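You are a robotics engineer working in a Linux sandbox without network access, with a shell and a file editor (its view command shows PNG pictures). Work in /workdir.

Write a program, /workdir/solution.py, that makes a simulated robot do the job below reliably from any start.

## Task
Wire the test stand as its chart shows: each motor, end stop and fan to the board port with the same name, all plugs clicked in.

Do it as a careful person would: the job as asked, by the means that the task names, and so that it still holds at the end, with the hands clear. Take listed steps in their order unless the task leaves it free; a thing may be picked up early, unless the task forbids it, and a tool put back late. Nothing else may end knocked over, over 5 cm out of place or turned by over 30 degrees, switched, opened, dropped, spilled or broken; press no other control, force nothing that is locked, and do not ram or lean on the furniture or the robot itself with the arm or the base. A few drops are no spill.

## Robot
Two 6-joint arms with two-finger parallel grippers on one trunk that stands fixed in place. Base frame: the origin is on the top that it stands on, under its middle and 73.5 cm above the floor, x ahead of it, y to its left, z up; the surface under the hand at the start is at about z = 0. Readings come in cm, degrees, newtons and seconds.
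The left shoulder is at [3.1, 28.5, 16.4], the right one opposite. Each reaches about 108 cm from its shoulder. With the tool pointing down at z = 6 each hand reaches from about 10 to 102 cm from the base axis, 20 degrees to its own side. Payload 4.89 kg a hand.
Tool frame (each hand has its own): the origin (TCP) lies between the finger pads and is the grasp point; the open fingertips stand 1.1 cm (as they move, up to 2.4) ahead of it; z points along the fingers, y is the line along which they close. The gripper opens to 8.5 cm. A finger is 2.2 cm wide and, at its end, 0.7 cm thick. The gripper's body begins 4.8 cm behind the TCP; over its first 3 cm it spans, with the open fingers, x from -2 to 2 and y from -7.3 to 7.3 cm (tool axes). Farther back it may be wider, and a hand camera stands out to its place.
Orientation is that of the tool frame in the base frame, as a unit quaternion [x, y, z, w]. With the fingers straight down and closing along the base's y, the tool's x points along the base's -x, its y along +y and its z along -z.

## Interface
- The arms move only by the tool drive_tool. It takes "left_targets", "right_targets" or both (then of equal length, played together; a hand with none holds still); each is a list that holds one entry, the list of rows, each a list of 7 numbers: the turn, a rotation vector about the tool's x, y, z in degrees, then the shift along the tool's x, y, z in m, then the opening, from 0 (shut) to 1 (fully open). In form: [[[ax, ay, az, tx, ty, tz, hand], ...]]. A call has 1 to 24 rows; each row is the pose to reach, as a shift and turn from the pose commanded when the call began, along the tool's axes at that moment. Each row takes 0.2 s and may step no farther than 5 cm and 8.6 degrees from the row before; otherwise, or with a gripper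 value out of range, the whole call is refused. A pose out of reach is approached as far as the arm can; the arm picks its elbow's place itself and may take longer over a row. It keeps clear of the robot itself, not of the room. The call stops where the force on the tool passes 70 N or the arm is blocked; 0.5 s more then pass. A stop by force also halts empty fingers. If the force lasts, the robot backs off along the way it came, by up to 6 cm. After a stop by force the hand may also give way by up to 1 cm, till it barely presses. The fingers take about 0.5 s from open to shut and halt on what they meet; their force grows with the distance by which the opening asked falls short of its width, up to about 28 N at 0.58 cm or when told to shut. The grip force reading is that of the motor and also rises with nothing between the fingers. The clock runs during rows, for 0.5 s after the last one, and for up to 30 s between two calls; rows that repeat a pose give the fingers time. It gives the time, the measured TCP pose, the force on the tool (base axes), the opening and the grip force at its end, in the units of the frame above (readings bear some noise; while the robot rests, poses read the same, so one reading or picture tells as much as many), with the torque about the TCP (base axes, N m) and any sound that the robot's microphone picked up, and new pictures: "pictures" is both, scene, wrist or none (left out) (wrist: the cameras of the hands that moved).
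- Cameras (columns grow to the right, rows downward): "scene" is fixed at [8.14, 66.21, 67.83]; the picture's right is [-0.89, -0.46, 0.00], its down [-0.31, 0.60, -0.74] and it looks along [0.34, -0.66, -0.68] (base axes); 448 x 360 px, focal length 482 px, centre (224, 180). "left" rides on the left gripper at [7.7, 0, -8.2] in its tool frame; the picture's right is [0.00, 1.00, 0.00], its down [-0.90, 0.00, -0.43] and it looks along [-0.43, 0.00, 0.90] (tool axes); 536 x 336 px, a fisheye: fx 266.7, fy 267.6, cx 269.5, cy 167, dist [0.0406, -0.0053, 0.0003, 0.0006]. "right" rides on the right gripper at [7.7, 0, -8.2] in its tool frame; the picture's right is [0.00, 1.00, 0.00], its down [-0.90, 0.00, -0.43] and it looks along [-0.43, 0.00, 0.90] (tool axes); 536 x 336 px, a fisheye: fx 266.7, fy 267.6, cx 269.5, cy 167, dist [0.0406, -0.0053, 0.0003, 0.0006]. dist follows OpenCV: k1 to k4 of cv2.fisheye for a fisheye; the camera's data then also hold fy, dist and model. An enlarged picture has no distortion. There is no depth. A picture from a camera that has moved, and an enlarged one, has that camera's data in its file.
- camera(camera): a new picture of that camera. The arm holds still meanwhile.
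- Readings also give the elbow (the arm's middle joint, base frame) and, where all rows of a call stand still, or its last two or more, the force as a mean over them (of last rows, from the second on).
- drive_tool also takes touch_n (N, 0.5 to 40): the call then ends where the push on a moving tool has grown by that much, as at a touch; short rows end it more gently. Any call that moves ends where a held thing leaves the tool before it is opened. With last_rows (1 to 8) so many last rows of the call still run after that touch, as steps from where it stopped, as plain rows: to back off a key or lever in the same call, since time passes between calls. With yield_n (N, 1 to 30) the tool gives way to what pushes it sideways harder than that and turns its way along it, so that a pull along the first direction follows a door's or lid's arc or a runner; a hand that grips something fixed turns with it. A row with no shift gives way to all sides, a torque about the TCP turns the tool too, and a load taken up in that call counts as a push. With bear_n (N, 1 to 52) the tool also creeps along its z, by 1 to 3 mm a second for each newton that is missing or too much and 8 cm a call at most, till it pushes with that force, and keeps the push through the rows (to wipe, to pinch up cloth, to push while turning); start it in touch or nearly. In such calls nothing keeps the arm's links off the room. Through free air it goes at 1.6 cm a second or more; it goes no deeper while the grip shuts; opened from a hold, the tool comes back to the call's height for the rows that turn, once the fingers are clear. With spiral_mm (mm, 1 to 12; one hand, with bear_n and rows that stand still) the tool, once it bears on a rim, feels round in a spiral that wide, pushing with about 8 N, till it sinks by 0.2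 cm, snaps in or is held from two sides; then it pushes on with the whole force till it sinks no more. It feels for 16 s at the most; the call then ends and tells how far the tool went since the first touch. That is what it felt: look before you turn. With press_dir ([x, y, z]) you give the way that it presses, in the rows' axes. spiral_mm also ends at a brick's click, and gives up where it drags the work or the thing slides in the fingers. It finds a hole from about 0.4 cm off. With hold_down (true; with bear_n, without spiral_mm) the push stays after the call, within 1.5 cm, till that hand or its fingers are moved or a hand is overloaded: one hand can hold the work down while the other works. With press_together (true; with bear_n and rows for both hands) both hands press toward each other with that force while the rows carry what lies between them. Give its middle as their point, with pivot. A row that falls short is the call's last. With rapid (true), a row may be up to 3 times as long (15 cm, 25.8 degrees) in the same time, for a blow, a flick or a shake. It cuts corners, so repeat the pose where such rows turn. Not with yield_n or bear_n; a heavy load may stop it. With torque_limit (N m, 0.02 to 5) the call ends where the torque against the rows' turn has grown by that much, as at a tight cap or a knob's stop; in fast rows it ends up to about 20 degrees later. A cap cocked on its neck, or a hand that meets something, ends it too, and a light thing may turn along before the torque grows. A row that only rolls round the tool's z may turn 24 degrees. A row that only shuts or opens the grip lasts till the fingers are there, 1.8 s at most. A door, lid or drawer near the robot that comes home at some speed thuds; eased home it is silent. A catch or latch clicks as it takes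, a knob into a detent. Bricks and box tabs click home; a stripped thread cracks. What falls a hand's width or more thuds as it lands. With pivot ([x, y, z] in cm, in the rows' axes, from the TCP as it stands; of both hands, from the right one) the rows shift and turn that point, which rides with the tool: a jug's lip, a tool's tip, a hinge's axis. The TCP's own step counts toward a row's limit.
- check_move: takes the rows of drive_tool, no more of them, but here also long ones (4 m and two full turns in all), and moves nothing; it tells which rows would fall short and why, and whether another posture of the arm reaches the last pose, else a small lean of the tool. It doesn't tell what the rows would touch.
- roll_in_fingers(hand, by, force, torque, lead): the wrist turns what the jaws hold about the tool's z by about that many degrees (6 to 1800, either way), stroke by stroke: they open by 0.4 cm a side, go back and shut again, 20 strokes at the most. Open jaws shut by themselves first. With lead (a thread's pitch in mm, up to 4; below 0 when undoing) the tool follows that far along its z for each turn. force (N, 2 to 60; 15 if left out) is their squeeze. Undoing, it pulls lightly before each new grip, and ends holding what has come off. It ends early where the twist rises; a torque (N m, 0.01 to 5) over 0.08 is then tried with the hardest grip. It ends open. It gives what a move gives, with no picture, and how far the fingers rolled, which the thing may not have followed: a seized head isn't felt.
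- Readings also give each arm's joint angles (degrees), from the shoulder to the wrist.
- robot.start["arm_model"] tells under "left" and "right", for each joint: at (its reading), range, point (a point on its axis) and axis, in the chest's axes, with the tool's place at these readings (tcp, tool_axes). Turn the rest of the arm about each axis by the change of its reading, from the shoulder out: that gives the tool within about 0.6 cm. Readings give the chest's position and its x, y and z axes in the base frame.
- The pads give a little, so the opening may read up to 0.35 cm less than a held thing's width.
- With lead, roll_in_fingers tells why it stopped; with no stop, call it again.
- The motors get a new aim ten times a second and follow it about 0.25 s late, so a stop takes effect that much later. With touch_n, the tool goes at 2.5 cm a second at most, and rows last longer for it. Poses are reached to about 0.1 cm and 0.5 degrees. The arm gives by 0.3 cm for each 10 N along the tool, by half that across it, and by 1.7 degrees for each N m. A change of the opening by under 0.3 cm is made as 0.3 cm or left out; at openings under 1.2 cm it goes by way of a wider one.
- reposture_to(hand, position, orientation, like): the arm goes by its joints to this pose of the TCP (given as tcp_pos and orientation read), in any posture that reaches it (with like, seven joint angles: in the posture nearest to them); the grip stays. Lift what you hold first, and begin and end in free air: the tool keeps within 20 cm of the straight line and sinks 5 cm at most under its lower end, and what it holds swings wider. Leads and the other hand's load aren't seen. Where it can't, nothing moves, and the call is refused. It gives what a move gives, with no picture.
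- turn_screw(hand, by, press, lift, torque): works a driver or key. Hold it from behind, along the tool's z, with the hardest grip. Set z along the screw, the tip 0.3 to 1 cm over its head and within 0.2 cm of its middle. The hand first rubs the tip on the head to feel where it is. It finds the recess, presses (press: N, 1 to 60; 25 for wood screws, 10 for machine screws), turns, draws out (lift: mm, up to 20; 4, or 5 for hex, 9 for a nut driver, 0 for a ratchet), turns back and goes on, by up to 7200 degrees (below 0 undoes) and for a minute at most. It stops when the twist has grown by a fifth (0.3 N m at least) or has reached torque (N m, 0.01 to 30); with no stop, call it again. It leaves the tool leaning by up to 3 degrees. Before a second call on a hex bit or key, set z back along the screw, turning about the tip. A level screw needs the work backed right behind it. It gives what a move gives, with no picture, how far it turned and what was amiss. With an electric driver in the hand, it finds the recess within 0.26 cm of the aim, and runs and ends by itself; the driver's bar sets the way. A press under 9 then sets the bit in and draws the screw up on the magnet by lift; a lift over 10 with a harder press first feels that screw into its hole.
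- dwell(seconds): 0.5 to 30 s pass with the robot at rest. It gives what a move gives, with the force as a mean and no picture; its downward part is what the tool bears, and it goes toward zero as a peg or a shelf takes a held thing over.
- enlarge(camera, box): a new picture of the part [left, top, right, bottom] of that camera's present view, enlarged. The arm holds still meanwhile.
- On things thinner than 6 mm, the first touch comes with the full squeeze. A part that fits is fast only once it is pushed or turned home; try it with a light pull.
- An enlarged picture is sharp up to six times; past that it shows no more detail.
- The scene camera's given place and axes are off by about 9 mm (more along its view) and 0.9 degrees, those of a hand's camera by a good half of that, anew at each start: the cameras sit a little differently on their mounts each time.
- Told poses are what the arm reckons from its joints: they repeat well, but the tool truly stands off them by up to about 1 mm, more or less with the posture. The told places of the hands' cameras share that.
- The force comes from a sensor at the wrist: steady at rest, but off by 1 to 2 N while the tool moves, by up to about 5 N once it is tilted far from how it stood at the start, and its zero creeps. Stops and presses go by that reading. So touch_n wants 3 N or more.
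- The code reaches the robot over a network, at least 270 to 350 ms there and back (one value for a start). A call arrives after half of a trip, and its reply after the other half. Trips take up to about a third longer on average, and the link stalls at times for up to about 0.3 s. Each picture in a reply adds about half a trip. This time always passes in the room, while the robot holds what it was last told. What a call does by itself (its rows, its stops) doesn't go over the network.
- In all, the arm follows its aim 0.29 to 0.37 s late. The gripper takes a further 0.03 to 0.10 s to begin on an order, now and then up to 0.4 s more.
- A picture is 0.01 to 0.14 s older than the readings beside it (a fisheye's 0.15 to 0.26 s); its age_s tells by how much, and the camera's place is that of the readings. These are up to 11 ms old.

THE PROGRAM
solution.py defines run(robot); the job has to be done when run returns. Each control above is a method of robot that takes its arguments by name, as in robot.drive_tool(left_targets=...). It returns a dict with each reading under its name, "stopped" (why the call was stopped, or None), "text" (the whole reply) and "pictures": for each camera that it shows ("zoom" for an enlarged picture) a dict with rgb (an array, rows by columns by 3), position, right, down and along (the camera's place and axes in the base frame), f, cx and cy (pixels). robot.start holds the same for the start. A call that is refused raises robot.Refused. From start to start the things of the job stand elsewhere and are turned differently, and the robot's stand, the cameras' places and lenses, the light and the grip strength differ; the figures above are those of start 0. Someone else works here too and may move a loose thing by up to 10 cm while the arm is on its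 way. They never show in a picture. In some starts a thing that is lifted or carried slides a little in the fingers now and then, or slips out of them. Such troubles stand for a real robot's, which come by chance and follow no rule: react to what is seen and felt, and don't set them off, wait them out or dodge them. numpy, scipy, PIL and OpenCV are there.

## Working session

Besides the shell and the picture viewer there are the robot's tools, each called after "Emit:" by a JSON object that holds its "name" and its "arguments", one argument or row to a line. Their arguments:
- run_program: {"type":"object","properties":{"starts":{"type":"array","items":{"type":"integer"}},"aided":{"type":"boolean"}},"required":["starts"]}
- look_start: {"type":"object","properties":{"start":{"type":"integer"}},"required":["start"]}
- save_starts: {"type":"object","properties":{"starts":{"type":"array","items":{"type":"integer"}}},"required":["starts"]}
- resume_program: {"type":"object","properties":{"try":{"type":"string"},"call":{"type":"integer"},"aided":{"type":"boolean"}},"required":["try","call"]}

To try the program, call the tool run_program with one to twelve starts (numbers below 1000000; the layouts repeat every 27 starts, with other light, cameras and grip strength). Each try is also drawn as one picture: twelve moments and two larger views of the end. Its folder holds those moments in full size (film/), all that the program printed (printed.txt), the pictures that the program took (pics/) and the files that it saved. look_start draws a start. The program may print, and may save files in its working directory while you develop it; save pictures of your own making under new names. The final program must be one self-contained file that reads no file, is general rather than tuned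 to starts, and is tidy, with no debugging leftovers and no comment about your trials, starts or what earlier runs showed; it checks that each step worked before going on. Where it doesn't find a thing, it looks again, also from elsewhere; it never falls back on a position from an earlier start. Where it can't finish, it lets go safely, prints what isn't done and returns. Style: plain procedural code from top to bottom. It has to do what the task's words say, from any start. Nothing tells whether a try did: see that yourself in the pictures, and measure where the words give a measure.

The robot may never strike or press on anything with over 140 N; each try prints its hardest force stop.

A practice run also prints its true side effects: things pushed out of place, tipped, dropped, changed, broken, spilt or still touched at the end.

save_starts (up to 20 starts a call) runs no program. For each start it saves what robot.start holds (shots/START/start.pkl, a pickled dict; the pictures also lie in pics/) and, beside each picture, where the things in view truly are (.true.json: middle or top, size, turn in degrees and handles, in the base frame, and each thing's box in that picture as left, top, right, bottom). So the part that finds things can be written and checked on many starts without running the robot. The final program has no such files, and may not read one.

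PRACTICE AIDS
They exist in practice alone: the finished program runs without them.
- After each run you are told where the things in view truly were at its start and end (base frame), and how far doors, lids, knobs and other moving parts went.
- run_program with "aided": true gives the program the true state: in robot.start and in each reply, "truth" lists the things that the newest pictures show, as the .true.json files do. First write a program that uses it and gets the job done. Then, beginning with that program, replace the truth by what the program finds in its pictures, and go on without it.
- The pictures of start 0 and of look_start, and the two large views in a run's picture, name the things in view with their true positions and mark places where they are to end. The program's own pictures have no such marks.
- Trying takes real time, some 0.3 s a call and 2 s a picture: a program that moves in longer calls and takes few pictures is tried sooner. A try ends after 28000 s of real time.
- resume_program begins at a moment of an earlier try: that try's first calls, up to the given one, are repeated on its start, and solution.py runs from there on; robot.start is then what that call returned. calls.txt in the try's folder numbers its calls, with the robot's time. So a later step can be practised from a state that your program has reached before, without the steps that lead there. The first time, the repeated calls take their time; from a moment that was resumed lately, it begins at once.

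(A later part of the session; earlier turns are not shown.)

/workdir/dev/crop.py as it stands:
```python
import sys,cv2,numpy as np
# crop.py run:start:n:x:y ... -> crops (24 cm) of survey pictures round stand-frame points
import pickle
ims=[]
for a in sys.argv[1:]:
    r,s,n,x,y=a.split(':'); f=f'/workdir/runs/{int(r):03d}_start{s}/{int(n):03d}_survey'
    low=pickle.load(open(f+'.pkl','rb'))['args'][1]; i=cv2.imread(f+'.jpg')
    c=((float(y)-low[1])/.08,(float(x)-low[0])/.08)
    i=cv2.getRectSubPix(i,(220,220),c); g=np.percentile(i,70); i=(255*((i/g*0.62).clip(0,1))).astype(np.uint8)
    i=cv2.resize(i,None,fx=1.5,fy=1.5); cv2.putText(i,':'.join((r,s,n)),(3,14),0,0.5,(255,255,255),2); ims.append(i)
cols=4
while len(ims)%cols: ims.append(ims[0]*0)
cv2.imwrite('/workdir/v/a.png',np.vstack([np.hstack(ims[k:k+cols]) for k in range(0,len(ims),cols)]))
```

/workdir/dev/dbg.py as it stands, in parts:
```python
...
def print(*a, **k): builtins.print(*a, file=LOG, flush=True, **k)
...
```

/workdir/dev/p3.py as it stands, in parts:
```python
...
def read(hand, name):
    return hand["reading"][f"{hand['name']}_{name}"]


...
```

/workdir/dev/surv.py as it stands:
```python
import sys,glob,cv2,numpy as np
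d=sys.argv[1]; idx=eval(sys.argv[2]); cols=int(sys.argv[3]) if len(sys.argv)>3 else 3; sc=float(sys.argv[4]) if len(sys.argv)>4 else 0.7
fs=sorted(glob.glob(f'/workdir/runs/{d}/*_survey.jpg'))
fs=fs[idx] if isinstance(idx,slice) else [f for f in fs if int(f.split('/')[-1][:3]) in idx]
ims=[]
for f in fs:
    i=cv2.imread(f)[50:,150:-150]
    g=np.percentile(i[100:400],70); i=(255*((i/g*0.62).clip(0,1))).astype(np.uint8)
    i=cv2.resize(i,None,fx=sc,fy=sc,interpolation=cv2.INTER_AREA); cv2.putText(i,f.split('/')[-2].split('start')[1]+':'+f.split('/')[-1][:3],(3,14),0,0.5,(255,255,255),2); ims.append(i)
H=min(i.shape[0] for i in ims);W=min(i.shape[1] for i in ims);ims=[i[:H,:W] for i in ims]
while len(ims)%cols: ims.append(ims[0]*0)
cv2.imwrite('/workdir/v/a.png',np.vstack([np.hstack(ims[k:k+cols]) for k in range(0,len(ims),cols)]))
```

Emit:
{"name": "run_program", "arguments": {
  "starts": [1,3,4,6,7,8,10,11,12,13,14,15]
}}

```text
start 1: the program ran to its end; ended at 3758 s after 2072 calls; force stops 0; side effects: none; picture: runs/017_start1/film.png
truly, at the start (base frame, cm): red fan lead middle [20.9, 10.3, 0.4]; red lead plug middle [30.3, 12.7, 0.6], turned -85.0 degrees; red lead plug middle [30.4, 8.9, 0.6], turned -86.0 degrees; yellow end stop lead middle [20.0, -26.3, 0.3]; yellow lead plug middle [28.1, -21.8, 0.6], turned -75.0 degrees; yellow lead plug middle [29.8, -25.2, 0.6], turned -75.0 degrees; black motor lead middle [25.0, 4.8, 0.3]; black lead plug middle [34.3, 3.4, 0.6], turned -109.0 degrees; black lead plug middle [33.4, -0.1, 0.6], turned -109.0 degrees; black motor lead middle [28.1, 30.2, 0.2]; black lead plug middle [37.4, 32.8, 0.6], turned -86.0 degrees; black lead plug middle [37.7, 29.0, 0.6], turned -86.0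 degrees; black motor lead middle [28.0, -3.2, 0.2]; black lead plug middle [37.5, -4.4, 0.6], turned -108.0 degrees; black lead plug middle [36.3, -8.0, 0.6], turned -108.0 degrees; black motor lead middle [13.0, -24.5, 0.2]
truly, at the end (base frame, cm): red fan lead middle [35.4, 18.5, 2.2]; red lead plug middle [42.6, 28.3, 3.0], turned -87.0 degrees; red lead plug middle [25.5, 19.6, 0.7], turned -17.0 degrees; yellow end stop lead middle [34.4, -18.9, 1.4]; yellow lead plug middle [42.6, -10.0, 3.0], turned -90.0 degrees; yellow lead plug middle [42.6, -27.8, 3.0], turned -91.0 degrees; black motor lead middle [36.1, 9.9, 1.8]; black lead plug middle [42.5, 14.5, 2.9], turned -95.0 degrees; black lead plug middle [42.6, -0.4, 3.0], turned -91.0 degrees; black motor lead middle [34.8, 12.8, 1.8]; black lead plug middle [42.5, 19.3, 3.0], turned -92.0 degrees; black lead plug middle [42.6, 2.8, 3.0], turned -92.0 degrees; black motor lead middle [34.7, -12.1, 1.9]; black lead plug middle [41.2, -5.8, 1.4], turned -145.0 degrees; black lead plug middle [42.4, -18.4, 3.0], turned -88.0 degrees; black motor lead middle [34.8, -8.0, 2.1]
  return _methods._mean(a, axis=axis, dtype=dtype,
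  ret = um.true_divide(

start 3: the program ran to its end; ended at 1204 s after 668 calls; force stops 0; side effects: none; picture: runs/017_start3/film.png
truly, at the start (base frame, cm): red fan lead middle [16.8, 5.4, 0.2]; red lead plug middle [26.4, 6.7, 0.6], turned -94.0 degrees; red lead plug middle [26.1, 2.9, 0.6], turned -94.0 degrees; yellow end stop lead middle [21.7, -30.6, 0.3]; yellow lead plug middle [29.6, -24.9, 0.6], turned -66.0 degrees; yellow lead plug middle [31.0, -28.5, 0.6], turned -64.0 degrees; black motor lead middle [25.7, 0.6, 0.2]; black lead plug middle [33.4, 6.7, 0.6], turned -91.0 degrees; black lead plug middle [33.3, 2.9, 0.6], turned -91.0 degrees; black motor lead middle [19.5, 25.4, 0.2]; black lead plug middle [28.5, 21.8, 0.6], turned -123.0 degrees; black lead plug middle [26.4, 18.6, 0.6], turned -123.0 degrees; black motor lead middle [16.1, -9.4, 0.2]; black lead plug middle [25.5, -7.5, 0.6], turned -90.0 degrees; black lead plug middle [25.5, -11.3, 0.6], turned -90.0 degrees; black motor lead middle [23.3, -36.8, 0.3]
truly, at the end (base frame, cm): red fan lead middle [29.5, 13.9, 1.8]; red lead plug middle [37.6, 23.4, 3.0], turned -90.0 degrees; red lead plug middle [37.6, 4.2, 3.0], turned -91.0 degrees; yellow end stop lead middle [31.7, -21.4, 1.9]; yellow lead plug middle [37.6, -15.0, 3.0], turned -90.0 degrees; yellow lead plug middle [37.6, -32.8, 3.0], turned -92.0 degrees; black motor lead middle [29.6, 0.3, 1.5]; black lead plug middle [37.5, 9.4, 3.0], turned -90.0 degrees; black lead plug middle [37.6, -5.4, 3.0], turned -90.0 degrees; black motor lead middle [29.1, 5.9, 1.6]; black lead plug middle [37.6, 14.2, 3.0], turned -89.0 degrees; black lead plug middle [37.6, -2.2, 3.0], turned -90.0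 degrees; black motor lead middle [29.0, -16.0, 1.4]; black lead plug middle [37.6, -8.6, 3.0], turned -89.0 degrees; black lead plug middle [37.6, -23.4, 3.0], turned -91.0 degrees; black motor lead middle [31.3, -20.9, 2.4]

start 4: the program ran to its end; ended at 1188 s after 643 calls; force stops 0; side effects: none; picture: runs/017_start4/film.png
truly, at the start (base frame, cm): red fan lead middle [19.0, 17.3, 0.2]; red lead plug middle [28.5, 15.7, 0.6], turned -111.0 degrees; red lead plug middle [27.1, 12.1, 0.6], turned -111.0 degrees; yellow end stop lead middle [28.4, -22.8, 0.4]; yellow lead plug middle [37.0, -18.3, 0.6], turned -73.0 degrees; yellow lead plug middle [37.7, -21.7, 0.6], turned -72.0 degrees; black motor lead middle [27.1, 9.3, 0.2]; black lead plug middle [36.6, 11.8, 0.6], turned -95.0 degrees; black lead plug middle [36.2, 8.0, 0.6], turned -95.0 degrees; black motor lead middle [22.7, 27.7, 0.2]; black lead plug middle [30.9, 32.7, 0.6], turned -70.0 degrees; black lead plug middle [32.2, 29.1, 0.6], turned -70.0 degrees; black motor lead middle [27.7, -2.1, 0.2]; black lead plug middle [36.6, 1.6, 0.6], turned -79.0 degrees; black lead plug middle [37.3, -2.2, 0.6], turned -79.0 degrees; black motor lead middle [27.4, -25.6, 0.3]
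truly, at the end (base frame, cm): red fan lead middle [34.6, 24.0, 1.7]; red lead plug middle [42.6, 33.4, 3.0], turned -90.0 degrees; red lead plug middle [42.6, 14.2, 3.0], turned -90.0 degrees; yellow end stop lead middle [34.4, -13.7, 1.5]; yellow lead plug middle [42.6, -5.0, 3.0], turned -89.0 degrees; yellow lead plug middle [42.6, -22.8, 3.0], turned -91.0 degrees; black motor lead middle [34.0, 11.4, 1.5]; black lead plug middle [42.6, 19.4, 3.0], turned -88.0 degrees; black lead plug middle [42.6, 4.6, 3.0], turned -91.0 degrees; black motor lead middle [34.1, 15.9, 1.6]; black lead plug middle [42.6, 24.2, 3.0], turned -90.0 degrees; black lead plug middle [42.6, 7.8, 3.0], turned -91.0 degrees; black motor lead middle [33.9, -6.1, 1.5]; black lead plug middle [42.6, 1.4, 3.0], turned -89.0 degrees; black lead plug middle [42.6, -13.4, 3.0], turned -91.0 degrees; black motor lead middle [34.9, -10.3, 1.8]

start 6: the program ran to its end; ended at 1605 s after 857 calls; force stops 0; side effects: none; picture: runs/017_start6/film.png
truly, at the start (base frame, cm): red fan lead middle [30.0, 14.1, 0.2]; red lead plug middle [39.5, 15.4, 0.6], turned -94.0 degrees; red lead plug middle [39.3, 11.6, 0.6], turned -93.0 degrees; yellow end stop lead middle [25.1, -17.6, 0.4]; yellow lead plug middle [33.9, -21.9, 0.6], turned -128.0 degrees; yellow lead plug middle [31.2, -24.8, 0.6], turned -123.0 degrees; black motor lead middle [24.8, -0.5, 0.4]; black lead plug middle [33.6, 4.2, 0.6], turned -70.0 degrees; black lead plug middle [33.9, 0.6, 0.6], turned -72.0 degrees; black motor lead middle [21.1, 26.4, 0.2]; black lead plug middle [30.7, 25.5, 0.6], turned -106.0 degrees; black lead plug middle [29.6, 21.9, 0.6], turned -106.0 degrees; black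 motor lead middle [25.7, -5.9, 0.3]; black lead plug middle [35.0, -4.9, 0.6], turned -96.0 degrees; black lead plug middle [35.1, -8.7, 0.6], turned -96.0 degrees; black motor lead middle [25.7, -32.3, 0.2]
truly, at the end (base frame, cm): red fan lead middle [37.4, 19.4, 3.1]; red lead plug middle [42.5, 28.4, 3.0], turned -89.0 degrees; red lead plug middle [42.6, 9.2, 3.0], turned -90.0 degrees; yellow end stop lead middle [34.4, -18.8, 1.6]; yellow lead plug middle [42.6, -10.0, 3.0], turned -89.0 degrees; yellow lead plug middle [42.6, -27.8, 3.0], turned -91.0 degrees; black motor lead middle [34.5, 5.9, 1.4]; black lead plug middle [42.6, 14.4, 3.0], turned -90.0 degrees; black lead plug middle [42.6, -3.6, 3.0], turned -90.0 degrees; black motor lead middle [34.5, 10.3, 1.5]; black lead plug middle [42.6, 19.2, 3.0], turned -90.0 degrees; black lead plug middle [42.6, 2.8, 3.0], turned -91.0 degrees; black motor lead middle [34.4, -9.5, 1.4]; black lead plug middle [42.6, -0.4, 3.0], turned -89.0 degrees; black lead plug middle [42.6, -18.4, 3.0], turned -90.0 degrees; black motor lead middle [34.1, -15.0, 1.6]

start 7: the program ran to its end; ended at 1524 s after 921 calls; force stops 0; side effects: none; picture: runs/017_start7/film.png
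truly, at the start (base frame, cm): red fan lead middle [24.5, 12.8, 0.2]; red lead plug middle [32.8, 17.4, 0.6], turned -72.0 degrees; red lead plug middle [34.2, 13.9, 0.6], turned -72.0 degrees; yellow end stop lead middle [21.9, -16.0, 0.2]; yellow lead plug middle [31.5, -15.0, 0.6], turned -96.0 degrees; yellow lead plug middle [31.1, -18.8, 0.6], turned -96.0 degrees; black motor lead middle [17.8, 9.7, 0.4]; black lead plug middle [27.5, 9.6, 0.6], turned -101.0 degrees; black lead plug middle [26.5, 5.9, 0.6], turned -101.0 degrees; black motor lead middle [20.8, 31.0, 0.2]; black lead plug middle [28.9, 36.2, 0.6], turned -69.0 degrees; black lead plug middle [30.3, 32.7, 0.6], turned -69.0 degrees; black motor lead middle [19.5, -4.5, 0.2]; black lead plug middle [26.8, 1.8, 0.6], turned -61.0 degrees; black lead plug middle [28.7, -1.5, 0.6], turned -61.0 degrees; black motor lead middle [17.3, -24.8, 0.2]
truly, at the end (base frame, cm): red fan lead middle [29.5, 23.8, 1.8]; red lead plug middle [37.6, 33.4, 3.0], turned -89.0 degrees; red lead plug middle [37.6, 14.2, 3.0], turned -91.0 degrees; yellow end stop lead middle [29.4, -13.8, 1.6]; yellow lead plug middle [37.6, -5.0, 3.0], turned -90.0 degrees; yellow lead plug middle [37.6, -22.8, 3.0], turned -90.0 degrees; black motor lead middle [28.9, 12.1, 1.5]; black lead plug middle [37.6, 19.4, 3.0], turned -89.0 degrees; black lead plug middle [37.6, 4.6, 3.0], turned -91.0 degrees; black motor lead middle [29.1, 15.9, 1.7]; black lead plug middle [37.6, 24.2, 3.0], turned -89.0 degrees; black lead plug middle [37.6, 7.8, 3.0], turned -91.0 degrees; black motor lead middle [28.9, -6.1, 1.4]; black lead plug middle [37.6, 1.4, 3.0], turned -89.0 degrees; black lead plug middle [37.6, -13.4, 3.0],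 turned -91.0 degrees; black motor lead middle [29.1, -10.0, 1.6]

start 8: the program ran to its end; ended at 1213 s after 627 calls; force stops 0; side effects: none; picture: runs/017_start8/film.png
truly, at the start (base frame, cm): red fan lead middle [22.6, 5.7, 0.4]; red lead plug middle [29.9, 11.4, 0.6], turned -63.0 degrees; red lead plug middle [31.0, 10.2, 0.6], turned -52.0 degrees; yellow end stop lead middle [22.5, -20.5, 0.2]; yellow lead plug middle [32.1, -21.5, 0.6], turned -107.0 degrees; yellow lead plug middle [30.9, -25.1, 0.6], turned -107.0 degrees; black motor lead middle [29.1, 4.4, 0.2]; black lead plug middle [38.0, 8.1, 0.6], turned -78.0 degrees; black lead plug middle [38.6, 4.4, 0.6], turned -78.0 degrees; black motor lead middle [24.6, 31.3, 0.2]; black lead plug middle [34.2, 32.0, 0.6], turned -97.0 degrees; black lead plug middle [33.7, 28.2, 0.6], turned -97.0 degrees; black motor lead middle [27.5, -9.4, 0.2]; black lead plug middle [36.2, -5.5, 0.6], turned -75.0 degrees; black lead plug middle [37.2, -9.2, 0.6], turned -76.0 degrees; black motor lead middle [28.8, -37.8, 0.2]
truly, at the end (base frame, cm): red fan lead middle [34.5, 18.8, 1.8]; red lead plug middle [42.6, 28.4, 3.0], turned -89.0 degrees; red lead plug middle [42.6, 9.2, 3.0], turned -90.0 degrees; yellow end stop lead middle [34.3, -18.8, 1.6]; yellow lead plug middle [42.6, -10.0, 3.0], turned -89.0 degrees; yellow lead plug middle [42.5, -27.8, 3.0], turned -91.0 degrees; black motor lead middle [33.9, 7.0, 1.5]; black lead plug middle [42.6, 14.4, 3.0], turned -89.0 degrees; black lead plug middle [42.6, -0.4, 3.0], turned -92.0 degrees; black motor lead middle [34.1, 10.9, 1.7]; black lead plug middle [42.6, 19.2, 3.0], turned -89.0 degrees; black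 lead plug middle [42.6, 2.8, 3.0], turned -91.0 degrees; black motor lead middle [33.9, -11.0, 1.5]; black lead plug middle [42.6, -3.6, 3.0], turned -89.0 degrees; black lead plug middle [42.6, -18.4, 3.0], turned -91.0 degrees; black motor lead middle [34.1, -15.0, 1.7]

start 10: the program ran to its end; ended at 1110 s after 611 calls; force stops 0; side effects: none; picture: runs/017_start10/film.png
truly, at the start (base frame, cm): red fan lead middle [27.9, 10.0, 0.2]; red lead plug middle [37.3, 11.5, 0.6], turned -91.0 degrees; red lead plug middle [37.3, 7.7, 0.6], turned -91.0 degrees; yellow end stop lead middle [21.7, -23.9, 0.2]; yellow lead plug middle [31.0, -21.4, 0.6], turned -87.0 degrees; yellow lead plug middle [31.2, -25.2, 0.6], turned -87.0 degrees; black motor lead middle [22.3, 5.8, 0.2]; black lead plug middle [31.9, 5.9, 0.6], turned -101.0 degrees; black lead plug middle [31.2, 2.2, 0.6], turned -101.0 degrees; black motor lead middle [25.1, 24.8, 0.2]; black lead plug middle [33.2, 29.9, 0.6], turned -70.0 degrees; black lead plug middle [34.6, 26.3, 0.6], turned -70.0 degrees; black motor lead middle [28.1, -10.7, 0.2]; black lead plug middle [36.2, -10.8, 0.6], turned -75.0 degrees; black lead plug middle [37.2, -14.5, 0.6], turned -75.0 degrees; black motor lead middle [21.3, -32.7, 0.2]
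truly, at the end (base frame, cm): red fan lead middle [34.6, 18.8, 1.8]; red lead plug middle [42.6, 28.4, 3.0], turned -90.0 degrees; red lead plug middle [42.6, 9.2, 3.0], turned -90.0 degrees; yellow end stop lead middle [34.4, -18.8, 1.5]; yellow lead plug middle [42.6, -10.0, 3.0], turned -89.0 degrees; yellow lead plug middle [42.7, -27.8, 3.0], turned -90.0 degrees; black motor lead middle [33.9, 7.0, 1.5]; black lead plug middle [42.6, 14.4, 3.0], turned -88.0 degrees; black lead plug middle [42.6, -0.4, 3.0], turned -91.0 degrees; black motor lead middle [34.0, 10.9, 1.7]; black lead plug middle [42.6, 19.2, 3.0], turned -88.0 degrees; black lead plug middle [42.6, 2.8, 3.0], turned -91.0 degrees; black motor lead middle [34.5, -9.6, 1.5]; black lead plug middle [42.6, -3.6, 3.0], turned -89.0 degrees; black lead plug middle [42.7, -18.4, 3.0], turned -90.0 degrees; black motor lead middle [34.1, -15.0, 1.6]

start 11: the program ran to its end; ended at 1248 s after 664 calls; force stops 0; side effects: none; picture: runs/017_start11/film.png
truly, at the start (base frame, cm): red fan lead middle [21.1, 12.6, 0.2]; red lead plug middle [30.3, 9.6, 0.6], turned -120.0 degrees; red lead plug middle [28.4, 6.4, 0.6], turned -121.0 degrees; yellow end stop lead middle [28.4, -15.2, 0.2]; yellow lead plug middle [37.8, -17.3, 0.6], turned -114.0 degrees; yellow lead plug middle [36.2, -20.7, 0.6], turned -114.0 degrees; black motor lead middle [28.5, 2.5, 0.2]; black lead plug middle [37.0, 6.9, 0.6], turned -73.0 degrees; black lead plug middle [38.1, 3.3, 0.6], turned -73.0 degrees; black motor lead middle [25.5, 26.1, 0.2]; black lead plug middle [32.8, 32.3, 0.6], turned -60.0 degrees; black lead plug middle [34.7, 29.0, 0.6], turned -60.0 degrees; black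 motor lead middle [28.9, -9.4, 0.2]; black lead plug middle [36.6, -8.6, 0.6], turned -65.0 degrees; black lead plug middle [38.2, -12.1, 0.6], turned -65.0 degrees; black motor lead middle [19.6, -26.7, 0.2]
truly, at the end (base frame, cm): red fan lead middle [34.6, 19.0, 1.8]; red lead plug middle [42.6, 28.4, 3.0], turned -90.0 degrees; red lead plug middle [42.6, 9.2, 3.0], turned -90.0 degrees; yellow end stop lead middle [34.4, -19.1, 1.5]; yellow lead plug middle [42.6, -10.0, 3.0], turned -90.0 degrees; yellow lead plug middle [42.6, -27.8, 3.0], turned -91.0 degrees; black motor lead middle [33.9, 7.0, 1.5]; black lead plug middle [42.6, 14.4, 3.0], turned -89.0 degrees; black lead plug middle [42.6, -0.4, 3.0], turned -91.0 degrees; black motor lead middle [34.2, 10.9, 1.6]; black lead plug middle [42.6, 19.2, 3.0], turned -90.0 degrees; black lead plug middle [42.6, 2.8, 3.0], turned -90.0 degrees; black motor lead middle [34.6, -9.7, 1.5]; black lead plug middle [42.6, -3.6, 3.0], turned -90.0 degrees; black lead plug middle [42.6, -18.4, 3.0], turned -90.0 degrees; black motor lead middle [34.1, -15.0, 1.6]

start 12: the program ran to its end; ended at 1201 s after 625 calls; force stops 0; side effects: none; picture: runs/017_start12/film.png
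truly, at the start (base frame, cm): red fan lead middle [26.8, 20.1, 0.2]; red lead plug middle [36.4, 21.4, 0.6], turned -94.0 degrees; red lead plug middle [36.1, 17.6, 0.6], turned -94.0 degrees; yellow end stop lead middle [29.6, -8.2, 0.3]; yellow lead plug middle [39.0, -10.2, 0.6], turned -113.0 degrees; yellow lead plug middle [37.4, -13.6, 0.6], turned -113.0 degrees; black motor lead middle [20.5, 12.6, 0.2]; black lead plug middle [30.0, 13.8, 0.6], turned -94.0 degrees; black lead plug middle [29.8, 10.0, 0.6], turned -94.0 degrees; black motor lead middle [26.9, 34.8, 0.4]; black lead plug middle [34.2, 40.9, 0.6], turned -67.0 degrees; black lead plug middle [36.5, 37.0, 0.6], turned -65.0 degrees; black motor lead middle [29.9, 6.2, 0.2]; black lead plug middle [37.1, 12.6, 0.6], turned -62.0 degrees; black lead plug middle [38.9, 9.3, 0.6], turned -62.0 degrees; black motor lead middle [24.9, -26.6, 0.2]
truly, at the end (base frame, cm): red fan lead middle [34.5, 28.8, 1.8]; red lead plug middle [42.6, 38.4, 3.0], turned -90.0 degrees; red lead plug middle [42.6, 19.2, 3.0], turned -90.0 degrees; yellow end stop lead middle [34.3, -8.6, 1.6]; yellow lead plug middle [42.6, 0.0, 3.0], turned -90.0 degrees; yellow lead plug middle [42.5, -17.7, 3.0], turned -95.0 degrees; black motor lead middle [33.9, 16.9, 1.5]; black lead plug middle [42.6, 24.3, 3.0], turned -87.0 degrees; black lead plug middle [42.6, 9.6, 3.0], turned -91.0 degrees; black motor lead middle [34.1, 21.0, 1.7]; black lead plug middle [42.6, 29.2, 3.0], turned -90.0 degrees; black lead plug middle [42.6, 12.9, 3.0], turned -93.0 degrees; black motor lead middle [34.0, -1.3, 1.5]; black lead plug middle [42.6, 6.4, 3.0], turned -89.0 degrees; black lead plug middle [42.6, -8.4, 3.0],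 turned -91.0 degrees; black motor lead middle [34.1, -5.1, 1.7]

start 13: the program ran to its end; ended at 1699 s after 972 calls; force stops 0; side effects: none; picture: runs/017_start13/film.png
truly, at the start (base frame, cm): red fan lead middle [21.2, 7.0, 0.3]; red lead plug middle [30.8, 7.8, 0.6], turned -96.0 degrees; red lead plug middle [30.3, 4.0, 0.6], turned -95.0 degrees; yellow end stop lead middle [22.7, -24.3, 0.2]; yellow lead plug middle [32.2, -22.6, 0.6], turned -91.0 degrees; yellow lead plug middle [32.1, -26.4, 0.6], turned -91.0 degrees; black motor lead middle [27.1, 2.1, 0.4]; black lead plug middle [36.7, 0.0, 0.6], turned -123.0 degrees; black lead plug middle [34.6, -3.2, 0.6], turned -123.0 degrees; black motor lead middle [29.7, 23.7, 0.2]; black lead plug middle [39.1, 25.7, 0.6], turned -90.0 degrees; black lead plug middle [39.1, 21.9, 0.6], turned -90.0 degrees; black motor lead middle [29.7, -10.7, 0.2]; black lead plug middle [38.8, -8.1, 0.6], turned -84.0 degrees; black lead plug middle [39.2, -11.9, 0.6], turned -84.0 degrees; black motor lead middle [24.4, -37.5, 0.2]
truly, at the end (base frame, cm): red fan lead middle [35.2, 12.8, 2.7]; red lead plug middle [42.6, 4.2, 3.0], turned 90.0 degrees; red lead plug middle [42.6, 23.4, 2.9], turned 90.0 degrees; yellow end stop lead middle [34.4, -23.8, 1.6]; yellow lead plug middle [42.6, -15.0, 3.0], turned -89.0 degrees; yellow lead plug middle [42.7, -32.8, 3.0], turned -91.0 degrees; black motor lead middle [34.0, 1.3, 1.5]; black lead plug middle [42.6, 9.3, 3.0], turned -86.0 degrees; black lead plug middle [42.6, -5.3, 3.0], turned -93.0 degrees; black motor lead middle [34.1, 6.0, 1.7]; black lead plug middle [42.6, 14.2, 3.0], turned -89.0 degrees; black lead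 plug middle [42.6, -2.2, 3.0], turned -92.0 degrees; black motor lead middle [34.0, -16.1, 1.5]; black lead plug middle [42.6, -8.6, 3.0], turned -89.0 degrees; black lead plug middle [42.6, -23.4, 3.0], turned -91.0 degrees; black motor lead middle [34.1, -19.9, 1.7]

start 14: the program ran to its end; ended at 1210 s after 623 calls; force stops 0; side effects: none; picture: runs/017_start14/film.png
truly, at the start (base frame, cm): red fan lead middle [18.6, 9.8, 0.2]; red lead plug middle [27.9, 9.0, 0.6], turned -105.0 degrees; red lead plug middle [27.7, 6.3, 0.6], turned -104.0 degrees; yellow end stop lead middle [29.3, -22.2, 0.2]; yellow lead plug middle [36.4, -15.7, 0.6], turned -59.0 degrees; yellow lead plug middle [38.4, -18.9, 0.6], turned -59.0 degrees; black motor lead middle [27.0, 3.7, 0.2]; black lead plug middle [36.8, 4.0, 0.6], turned -107.0 degrees; black lead plug middle [35.7, 0.3, 0.6], turned -107.0 degrees; black motor lead middle [21.7, 27.6, 0.2]; black lead plug middle [31.2, 28.2, 0.6], turned -98.0 degrees; black lead plug middle [30.7, 24.4, 0.6], turned -98.0 degrees; black motor lead middle [27.8, -11.2, 0.2]; black lead plug middle [36.9, -7.3, 0.6], turned -76.0 degrees; black lead plug middle [37.1, -11.0, 0.6], turned -75.0 degrees; black motor lead middle [23.3, -33.2, 0.2]
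truly, at the end (base frame, cm): red fan lead middle [34.5, 18.8, 1.8]; red lead plug middle [42.6, 28.4, 3.0], turned -90.0 degrees; red lead plug middle [42.6, 9.2, 3.0], turned -90.0 degrees; yellow end stop lead middle [34.3, -18.7, 1.6]; yellow lead plug middle [42.6, -10.0, 3.0], turned -89.0 degrees; yellow lead plug middle [42.6, -27.7, 3.0], turned -92.0 degrees; black motor lead middle [34.0, 6.6, 1.4]; black lead plug middle [42.6, 14.4, 3.0], turned -89.0 degrees; black lead plug middle [42.6, -0.4, 3.0], turned -90.0 degrees; black motor lead middle [34.1, 10.9, 1.7]; black lead plug middle [42.6, 19.2, 3.0], turned -89.0 degrees; black lead plug middle [42.6, 2.8, 3.0], turned -91.0 degrees; black motor lead middle [34.0, -11.1, 1.5]; black lead plug middle [42.6, -3.6, 3.0], turned -90.0 degrees; black lead plug middle [42.6, -18.4, 3.0], turned -90.0 degrees; black motor lead middle [34.1, -14.9, 1.6]

start 15: the program ran to its end; ended at 676 s after 362 calls; force stops 0; side effects: none; picture: runs/017_start15/film.png
truly, at the start (base frame, cm): red fan lead middle [19.8, 10.7, 0.2]; red lead plug middle [29.5, 10.5, 0.6], turned -100.0 degrees; red lead plug middle [28.6, 7.3, 0.6], turned -102.0 degrees; yellow end stop lead middle [29.6, -27.0, 0.4]; yellow lead plug middle [38.0, -22.2, 0.6], turned -72.0 degrees; yellow lead plug middle [38.9, -25.6, 0.6], turned -69.0 degrees; black motor lead middle [29.4, 5.3, 0.2]; black lead plug middle [39.0, 7.8, 0.6], turned -108.0 degrees; black lead plug middle [37.8, 4.2, 0.6], turned -108.0 degrees; black motor lead middle [24.9, 26.3, 0.2]; black lead plug middle [34.4, 27.1, 0.6], turned -96.0 degrees; black lead plug middle [34.0, 23.3, 0.6], turned -96.0 degrees; black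 motor lead middle [29.5, -5.5, 0.2]; black lead plug middle [38.8, -8.0, 0.6], turned -116.0 degrees; black lead plug middle [37.1, -11.4, 0.6], turned -116.0 degrees; black motor lead middle [25.3, -32.5, 0.3]
truly, at the end (base frame, cm): red fan lead middle [34.6, 18.9, 1.8]; red lead plug middle [42.6, 28.4, 3.0], turned -90.0 degrees; red lead plug middle [42.6, 9.2, 3.0], turned -90.0 degrees; yellow end stop lead middle [29.6, -27.0, 0.4]; yellow lead plug middle [38.0, -22.2, 0.6], turned -72.0 degrees; yellow lead plug middle [38.9, -25.6, 0.6], turned -69.0 degrees; black motor lead middle [34.3, 5.9, 1.5]; black lead plug middle [42.6, 14.4, 3.0], turned -89.0 degrees; black lead plug middle [42.6, -0.4, 3.0], turned -91.0 degrees; black motor lead middle [34.1, 11.0, 1.6]; black lead plug middle [42.6, 19.2, 3.0], turned -90.0 degrees; black lead plug middle [42.6, 2.9, 3.0], turned -91.0 degrees; black motor lead middle [29.5, -5.5, 0.2]; black lead plug middle [38.8, -8.0, 0.6], turned -116.0 degrees; black lead plug middle [37.1, -11.4, 0.6], turned -116.0 degrees; black motor lead middle [25.3, -32.5, 0.3]
```

```bash
cd /workdir; cat > dev/sm.py <<'E'
import sys,glob,re
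for d in sorted(glob.glob(f'/workdir/runs/{sys.argv[1]}_start*'),key=lambda d:int(d.split('start')[1])):
    t=open(d+'/log.txt').read()
    print(d.split('start')[1],'surveys',len(re.findall(r'^#',t,re.M)),*[f'{k}:{t.count(k)}' for k in ('DRAG','FAILED','blocked','stuck','ROLL','pop','thud','gone','Traceback') if k in t],t.strip().split('\n')[-1][:30])
E
python3 dev/sm.py 017
```

```text
1 surveys 111 DRAG:77 FAILED:65 stuck:7 ROLL:6 pop:1 Not wired: HEAD FAN, E
3 surveys 23 DRAG:7 All leads are wired and clicke
4 surveys 22 DRAG:6 All leads are wired and clicke
6 surveys 34 DRAG:18 FAILED:2 blocked:1 All leads are wired and clicke
7 surveys 41 DRAG:17 FAILED:7 All leads are wired and clicke
8 surveys 22 DRAG:6 All leads are wired and clicke
10 surveys 21 DRAG:4 FAILED:1 gone:1 All leads are wired and clicke
11 surveys 23 DRAG:7 All leads are wired and clicke
12 surveys 21 DRAG:5 All leads are wired and clicke
13 surveys 37 DRAG:13 FAILED:10 ROLL:8 All leads are wired and clicke
14 surveys 21 DRAG:5 All leads are wired and clicke
15 surveys 10 DRAG:2 Not wired: Z, E, Y STOP, PART 
```

```bash
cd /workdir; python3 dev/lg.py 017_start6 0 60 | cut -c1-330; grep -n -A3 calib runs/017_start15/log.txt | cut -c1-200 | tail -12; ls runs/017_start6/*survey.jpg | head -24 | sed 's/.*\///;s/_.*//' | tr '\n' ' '
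```

```text
#1 plan r [-4 18 -6] c12k0 D [-4 18 -6] [-7 28 -6]
#2 plan r [-4 14 -15] c12k4 D [-7 14 -11] [-25 10 -11] w0.3
#3 Pb [-10 6 18] 16.4 0.89:16!
#6 Pb [-8 -1 -54] 1.6 0.84:8!
#9 plan r [-9 26 14] c1k0 D [-9 26 14] [-9 32 14]
#10 plan b [-14 24 -16] c5k0 D [-14 24 -16] [-21 14 -16]
#11 Py [-13 17 -8] 8.0 0.87:17!
#14 Py [-5 22 26] 25.8 0.80:10!
#17 j4.8 1.2:[-13 28 16]>21.2 plan b [-14 13 -42] c7k22 D [-24 19 -12] [-29 21 -12] w0.3
#18 j4.8 2.0:[-17 17 -23]>4.8 plan b [-17 17 -23] c5k14 D [-25 20 -16] [-28 15 -16] w0.3
#19 j4.8 2.0:[-19 13 -25]>4.8 plan b [-19 13 -25] c6k18 D [-29 17 -12] [-30 12 -12] w0.33
#20 j4.8 2.0:[-19 12 -18]>4.8 plan b [-19 12 -18] c7k26 D [-33 14 -20] [-35 9 -20] w0.3
#21 plan r [-16 7 -110] c23k30 j4.8 2.0:[-21 13 22]>4.8 plan b [-21 13 22] c5k8 D [-26 11 17] [-25 15 17] w0.33
#22 Pb [-19 17 18] 4.8 0.84:11!
#25 j4.8 2.0:[-5 2 -55]>21.2 plan b [-5 2 -55] c13k12 D [-10 7 -48] [-12 10 -48] touch@-10.0,7.3,2.7 w0.3 touch@-10.5,8.3,4.4 touch@-10.2,7.3,2.7 XX
#26 Pb [-17 22 95] 21.2 0.82:15!
#29 Pr [-27 16 138] 30.4 0.74:11!
#32 j11.2 2.0:[-15 23 98]>11.2 plan r [-15 23 98] c15k34 D [-15 26 38] [-12 30 38] w0.18
#33 j11.2 0.0:[-17 24 154]>11.2 Pr [-17 24 154] 11.2 w1.41 h35 0.00,-0.24,0.10 p2 q0.78 port -0.09,0.04 q0.90 blocked -0.06:1 -0.05:6 -0.05:13 -0.05:20 -0.03:-1 h36 0.06,-0.00,-0.11 p0 q0.79 port -0.11,0.04 q0.90 0.78:11!
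#37 plan r [-8 -13 24] c11k0 D [-8 -13 24] [-26 -24 24]
#38 j-1.6 1.2:[-10 -6 -70]>-16.4 plan b [-5 3 -44] c4k30 D [-15 7 -81] [-21 7 -81] w0.3 touch@-18.9,7.2,4.5 XX
#39 Pb [-11 -6 -68] -16.4 0.68:13!
#42 Pb [-8 -2 -62] -1.6 h44 0.06,0.06,0.11 p8 q0.79 0.90:9!
#46 plan r [-26 -24 20] c22k0 plan r [-27 -19 22] c7k0 D [-27 -19 22] [-30 -13 22]
#47 plan r [-26 -24 16] c18k0 D [-26 -24 16] [-21 -21 16]
#48 plan r [-21 -21 16] c14k4 D [-24 -22 17] [-20 -12 17] w0.3
#49 Py [-24 -25 -36] -8.0 0.83:10!
#52 j-8.0 2.0:[-24 -26 -118]>-25.8 plan y [-24 -26 -118] c4k4 D [-23 -23 -118] [-20 -19 -48] w0.3
#53 Py [-19 -22 -88] -25.8 0.83:12!
#56 Pb [-8 -27 -2] -4.8 0.86:16!
#59 Pb [-10 -25 -58] -21.2 0.76:12!
All leads are wired and clicked in.
1:calibrate [42.65 -2.1   0.   -0.5 ] [43.43 -2.16  0.03 -0.18] [-0.1   0.46 -1.29] [-0.17  0.39 -0.04] 0.9
2-#1 t=34 b [-6 -9 -28] [-5 -6 -28] | b [-10 25 -6] [-9 29 -6] | b [-5 10 -20] [-6 6 -20] | r [-14 13 -10] [-15 9 -14] | y [-6 22 12] [-6 18 12]
3-   plan r [-14 13 -10] c3k0
4-  DRAG [-14 13 -10] [-29 16 -10]
--
66:calibrate [42.65 -2.1   0.   -0.5 ] [39.64  0.91  0.18  8.65] [ 1.38 -2.09 -1.67] [-0.86  3.67 -5.96] 0.19
67:calibrate [42.65 -2.1   0.   -0.5 ] [39.32  0.94  0.21  9.18] [ 0.6  -1.69 -1.25] [ 0.22  5.34 -6.68] 0.22
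68:calibrate [42.65 -2.1   0.   -0.5 ] [38.85  1.46  0.03 11.59] [ 0.88 -1.74 -1.07] [-0.13  6.91 -7.93] 0.17
69:calibrate [42.65 -2.1   0.   -0.5 ] [39.1   1.43  0.14 11.03] [ 1.17 -1.47 -0.8 ] [ 0.33  5.65 -8.15] 0.17
70:calibrate [42.65 -2.1   0.   -0.5 ] [38.86  1.34  0.12 10.96] [ 1.33 -2.08 -1.85] [-0.27  4.48 -8.43] 0.19
71:calibrate [42.65 -2.1   0.   -0.5 ] [39.11  1.28  0.07 10.75] [ 1.02 -1.7  -1.13] [ 0.05  6.07 -7.46] 0.16
72-Not wired: Z, E, Y STOP, PART FAN
001 002 003 006 009 010 011 014 017 018 019 020 021 022 025 026 029 032 033 037 038 039 042 046 
```

```bash
cd /workdir; python3 dev/surv.py 017_start6 '[1,2,3,6,9,10,11,17,22,25,29,37]' 3 0.68
```

```text
(no output)
```

View /workdir/v/a.png

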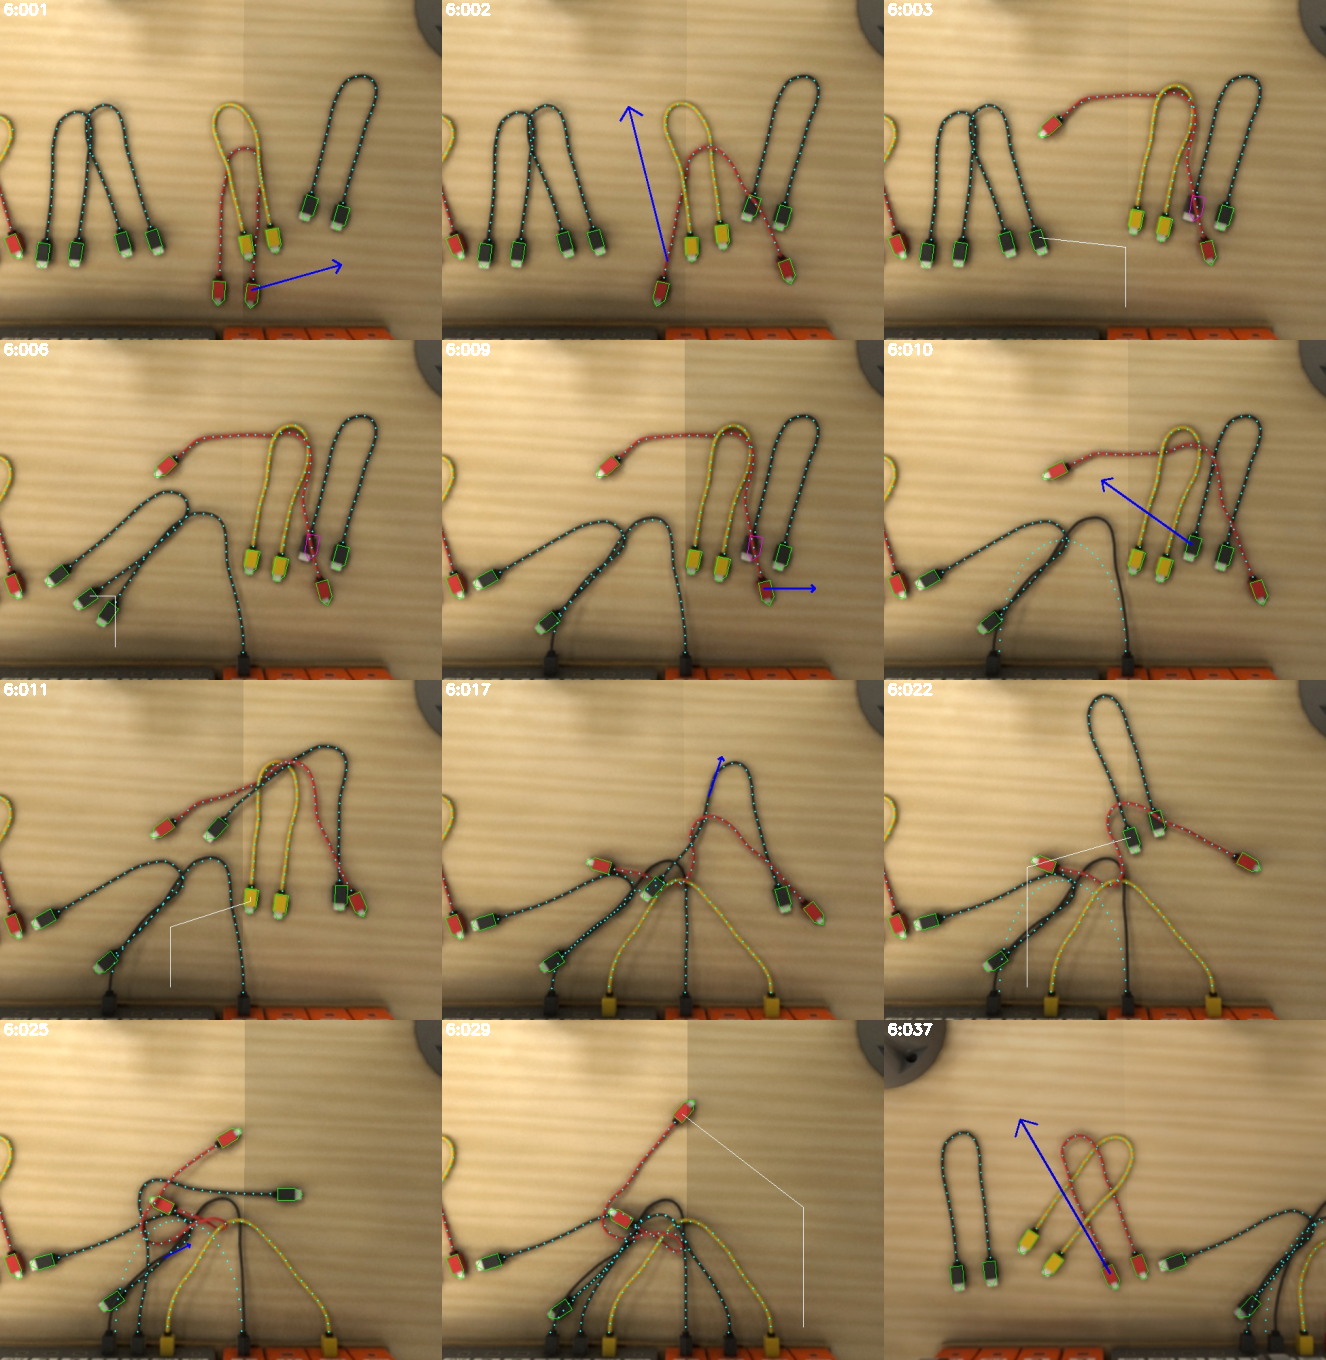

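```bash
cd /workdir; python3 dev/lg.py 017_start1 0 75 | cut -c1-250 | head -48; ls runs/017_start1/*survey.jpg | sed 's/.*\///;s/_.*//' | tr '\n' ' ' | cut -c1-330
```

```text
#1 plan y [-7 16 15] c10k0 D [-7 16 15] [-19 16 15]
#2 plan r [-13 11 3] c13k0 D [-13 11 3] [-28 11 3]
#3 Pb [-20 8 5] 16.4 0.79:7!
#6 Pb [-7 1 -40] 1.6 0.89:9!
#9 plan r [-18 17 96] c7k16 D [-17 7 -80] [-22 3 -80] w0.27
#10 j8.0 2.0:[-16 19 -2]>8.0 plan y [-16 20 -10] c3k16 plan y [-16 19 -2] c3k18 D [-25 24 -36] [-29 28 -36] w0.27
#11 Py [-21 21 -12] 8.0 0.89:11!
#14 Py [-10 23 74] 25.8 0.80:12!
#17 Pb [-6 31 5] 4.8 0.96:12!
#20 Pb [-11 24 54] 21.2 0.89:9!
#23 j11.2 2.0:[-18 4 172]>30.4 plan r [-18 4 172] c12k10 plan r [-21 3 -176] c24k4 D [-12 2 -5] [-15 -2 65] w0.17
#24 j11.2 2.0:[-21 -2 170]>30.4 plan r [-21 -2 170] c12k16 D [-13 1 55] [-13 -7 55] w0.13
#25 j11.2 2.0:[-19 -5 162]>30.4 plan r [-19 -5 162] c20k26 D [-8 0 73] [-7 -6 3] w0.08 XX
#26 j11.2 2.0:[-19 -5 162]>30.4 plan r [-19 -5 162] c23k6 D [-15 -6 7] [-18 -14 -63] w0.27
#27 Pr [-17 -8 140] 30.4 h29 0.11,-0.19,0.25 p-7 q0.82 0.77:11!
#31 plan r [-6 24 96] None
#32 plan r [-6 24 96] None
#33 plan r [-6 24 96] None
#34 j11.2 11.8:[-6 24 96]>11.2 plan r [-6 24 96] c27k20 D [-6 12 48] [-8 15 48] touch@-6.2,12.3,3.0 w0.0 XX
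#35 plan r [-5 24 90] None
#36 plan r [-5 24 90] None
#37 plan r [-5 24 92] None
#38 plan r [-5 24 90] None
#39 plan r [-5 24 90] None
#40 plan r [-5 26 90] None
#41 plan r [-5 24 90] None
#42 plan r [-5 24 92] None
#43 plan r [-5 24 92] None
#44 j11.2 16.6:[-6 23 88]>11.2 plan r [-6 23 88] c31k28 D [-8 14 67] [-10 22 67] touch@-8.1,14.2,2.8 w0.17 touch@-8.7,17.2,4.4 XX
#45 j11.2 14.2:[-4 24 76]>11.2 plan r [-4 24 76] c32k14 D [-7 16 60] [-10 21 60] w0.23
#46 j11.2 2.0:[-8 26 85]>11.2 plan r [-8 26 85] c30k10 D [-10 20 56] [-14 23 21] touch@-9.8,20.2,2.7 w0.23 touch@-9.8,20.2,7.3 touch@-9.8,20.2,2.7 XX
#47 j11.2 2.0:[-8 26 86]>11.2 plan r [-8 26 86] c27k14 D [-11 18 -104] [-7 20 -34] w0.17
#48 j11.2 0.0:[-14 23 168]>11.2 Pr [-14 23 168] 11.2 w1.2 ROLL 1 True XX
#50 j11.2 0.6:[-14 24 152]>11.2 Pr [-14 24 152] 11.2 w1.2 ROLL 1 True XX
#52 j11.2 0.0:[-18 22 167]>11.2 Pr [-18 22 167] 11.2 w1.2 ROLL -1 True XX
#54 plan r [-5 -15 24] None plan r [-5 -12 10] c22k26 Pb [-6 -3 10] -1.6 0.83:10!
#57 Pb [-10 -15 -32] -16.4 0.85:14!
#60 plan b [-21 -24 4] c14k0 D [-21 -24 4] [-15 -32 4]
#61 Py [-14 -23 34] -25.8 0.82:10!
#64 j-8.0 2.0:[-13 -19 56]>-8.0 plan y [-13 -19 56] c2k4 D [-15 -22 61] [-18 -28 61] w0.27
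#65 j-8.0 2.0:[-18 -22 84]>-8.0 plan b [-19 -20 82] c12k20 plan y [-18 -22 84] c4k14 D [-17 -31 -79] [-17 -37 -114] w0.23
#66 Py [-15 -25 80] -8.0 0.92:8!
#69 j-4.8 2.0:[-18 -20 82]>-4.8 plan b [-18 -20 82] c10k4 D [-19 -23 82] [-19 -29 47] w0.27
#70 j-4.8 2.0:[-22 -18 80]>-4.8 plan b [-22 -18 80] c10k8 D [-23 -24 -91] [-25 -30 -126] w0.27
#71 j-4.8 1.2:[-21 -25 55]>-4.8 plan b [-6 -26 -46] c3k16 D [-13 -23 65] [-24 -19 65] w0.27
#72 Pb [-20 -19 -32] -4.8 0.83:10!
#75 j-4.8 14.0:[-1 -17 -5]>-21.2 plan b [-1 -17 -5] c31k6 D [-6 -16 -16] [-12 -19 -16] touch@-5.8,-16.3,3.7 w0.0 XX
Not wired: HEAD FAN, E
001 002 003 006 009 010 011 014 017 020 023 024 025 026 027 031 032 033 034 035 036 037 038 039 040 041 042 043 044 045 046 047 048 050 052 054 057 060 061 064 065 066 069 070 071 072 075 076 077 078 079 080 081 082 083 084 085 086 089 092 093 094 095 096 097 098 099 100 101 102 104 106 108 109 110 111 112 113 114 115 116 117 11
```

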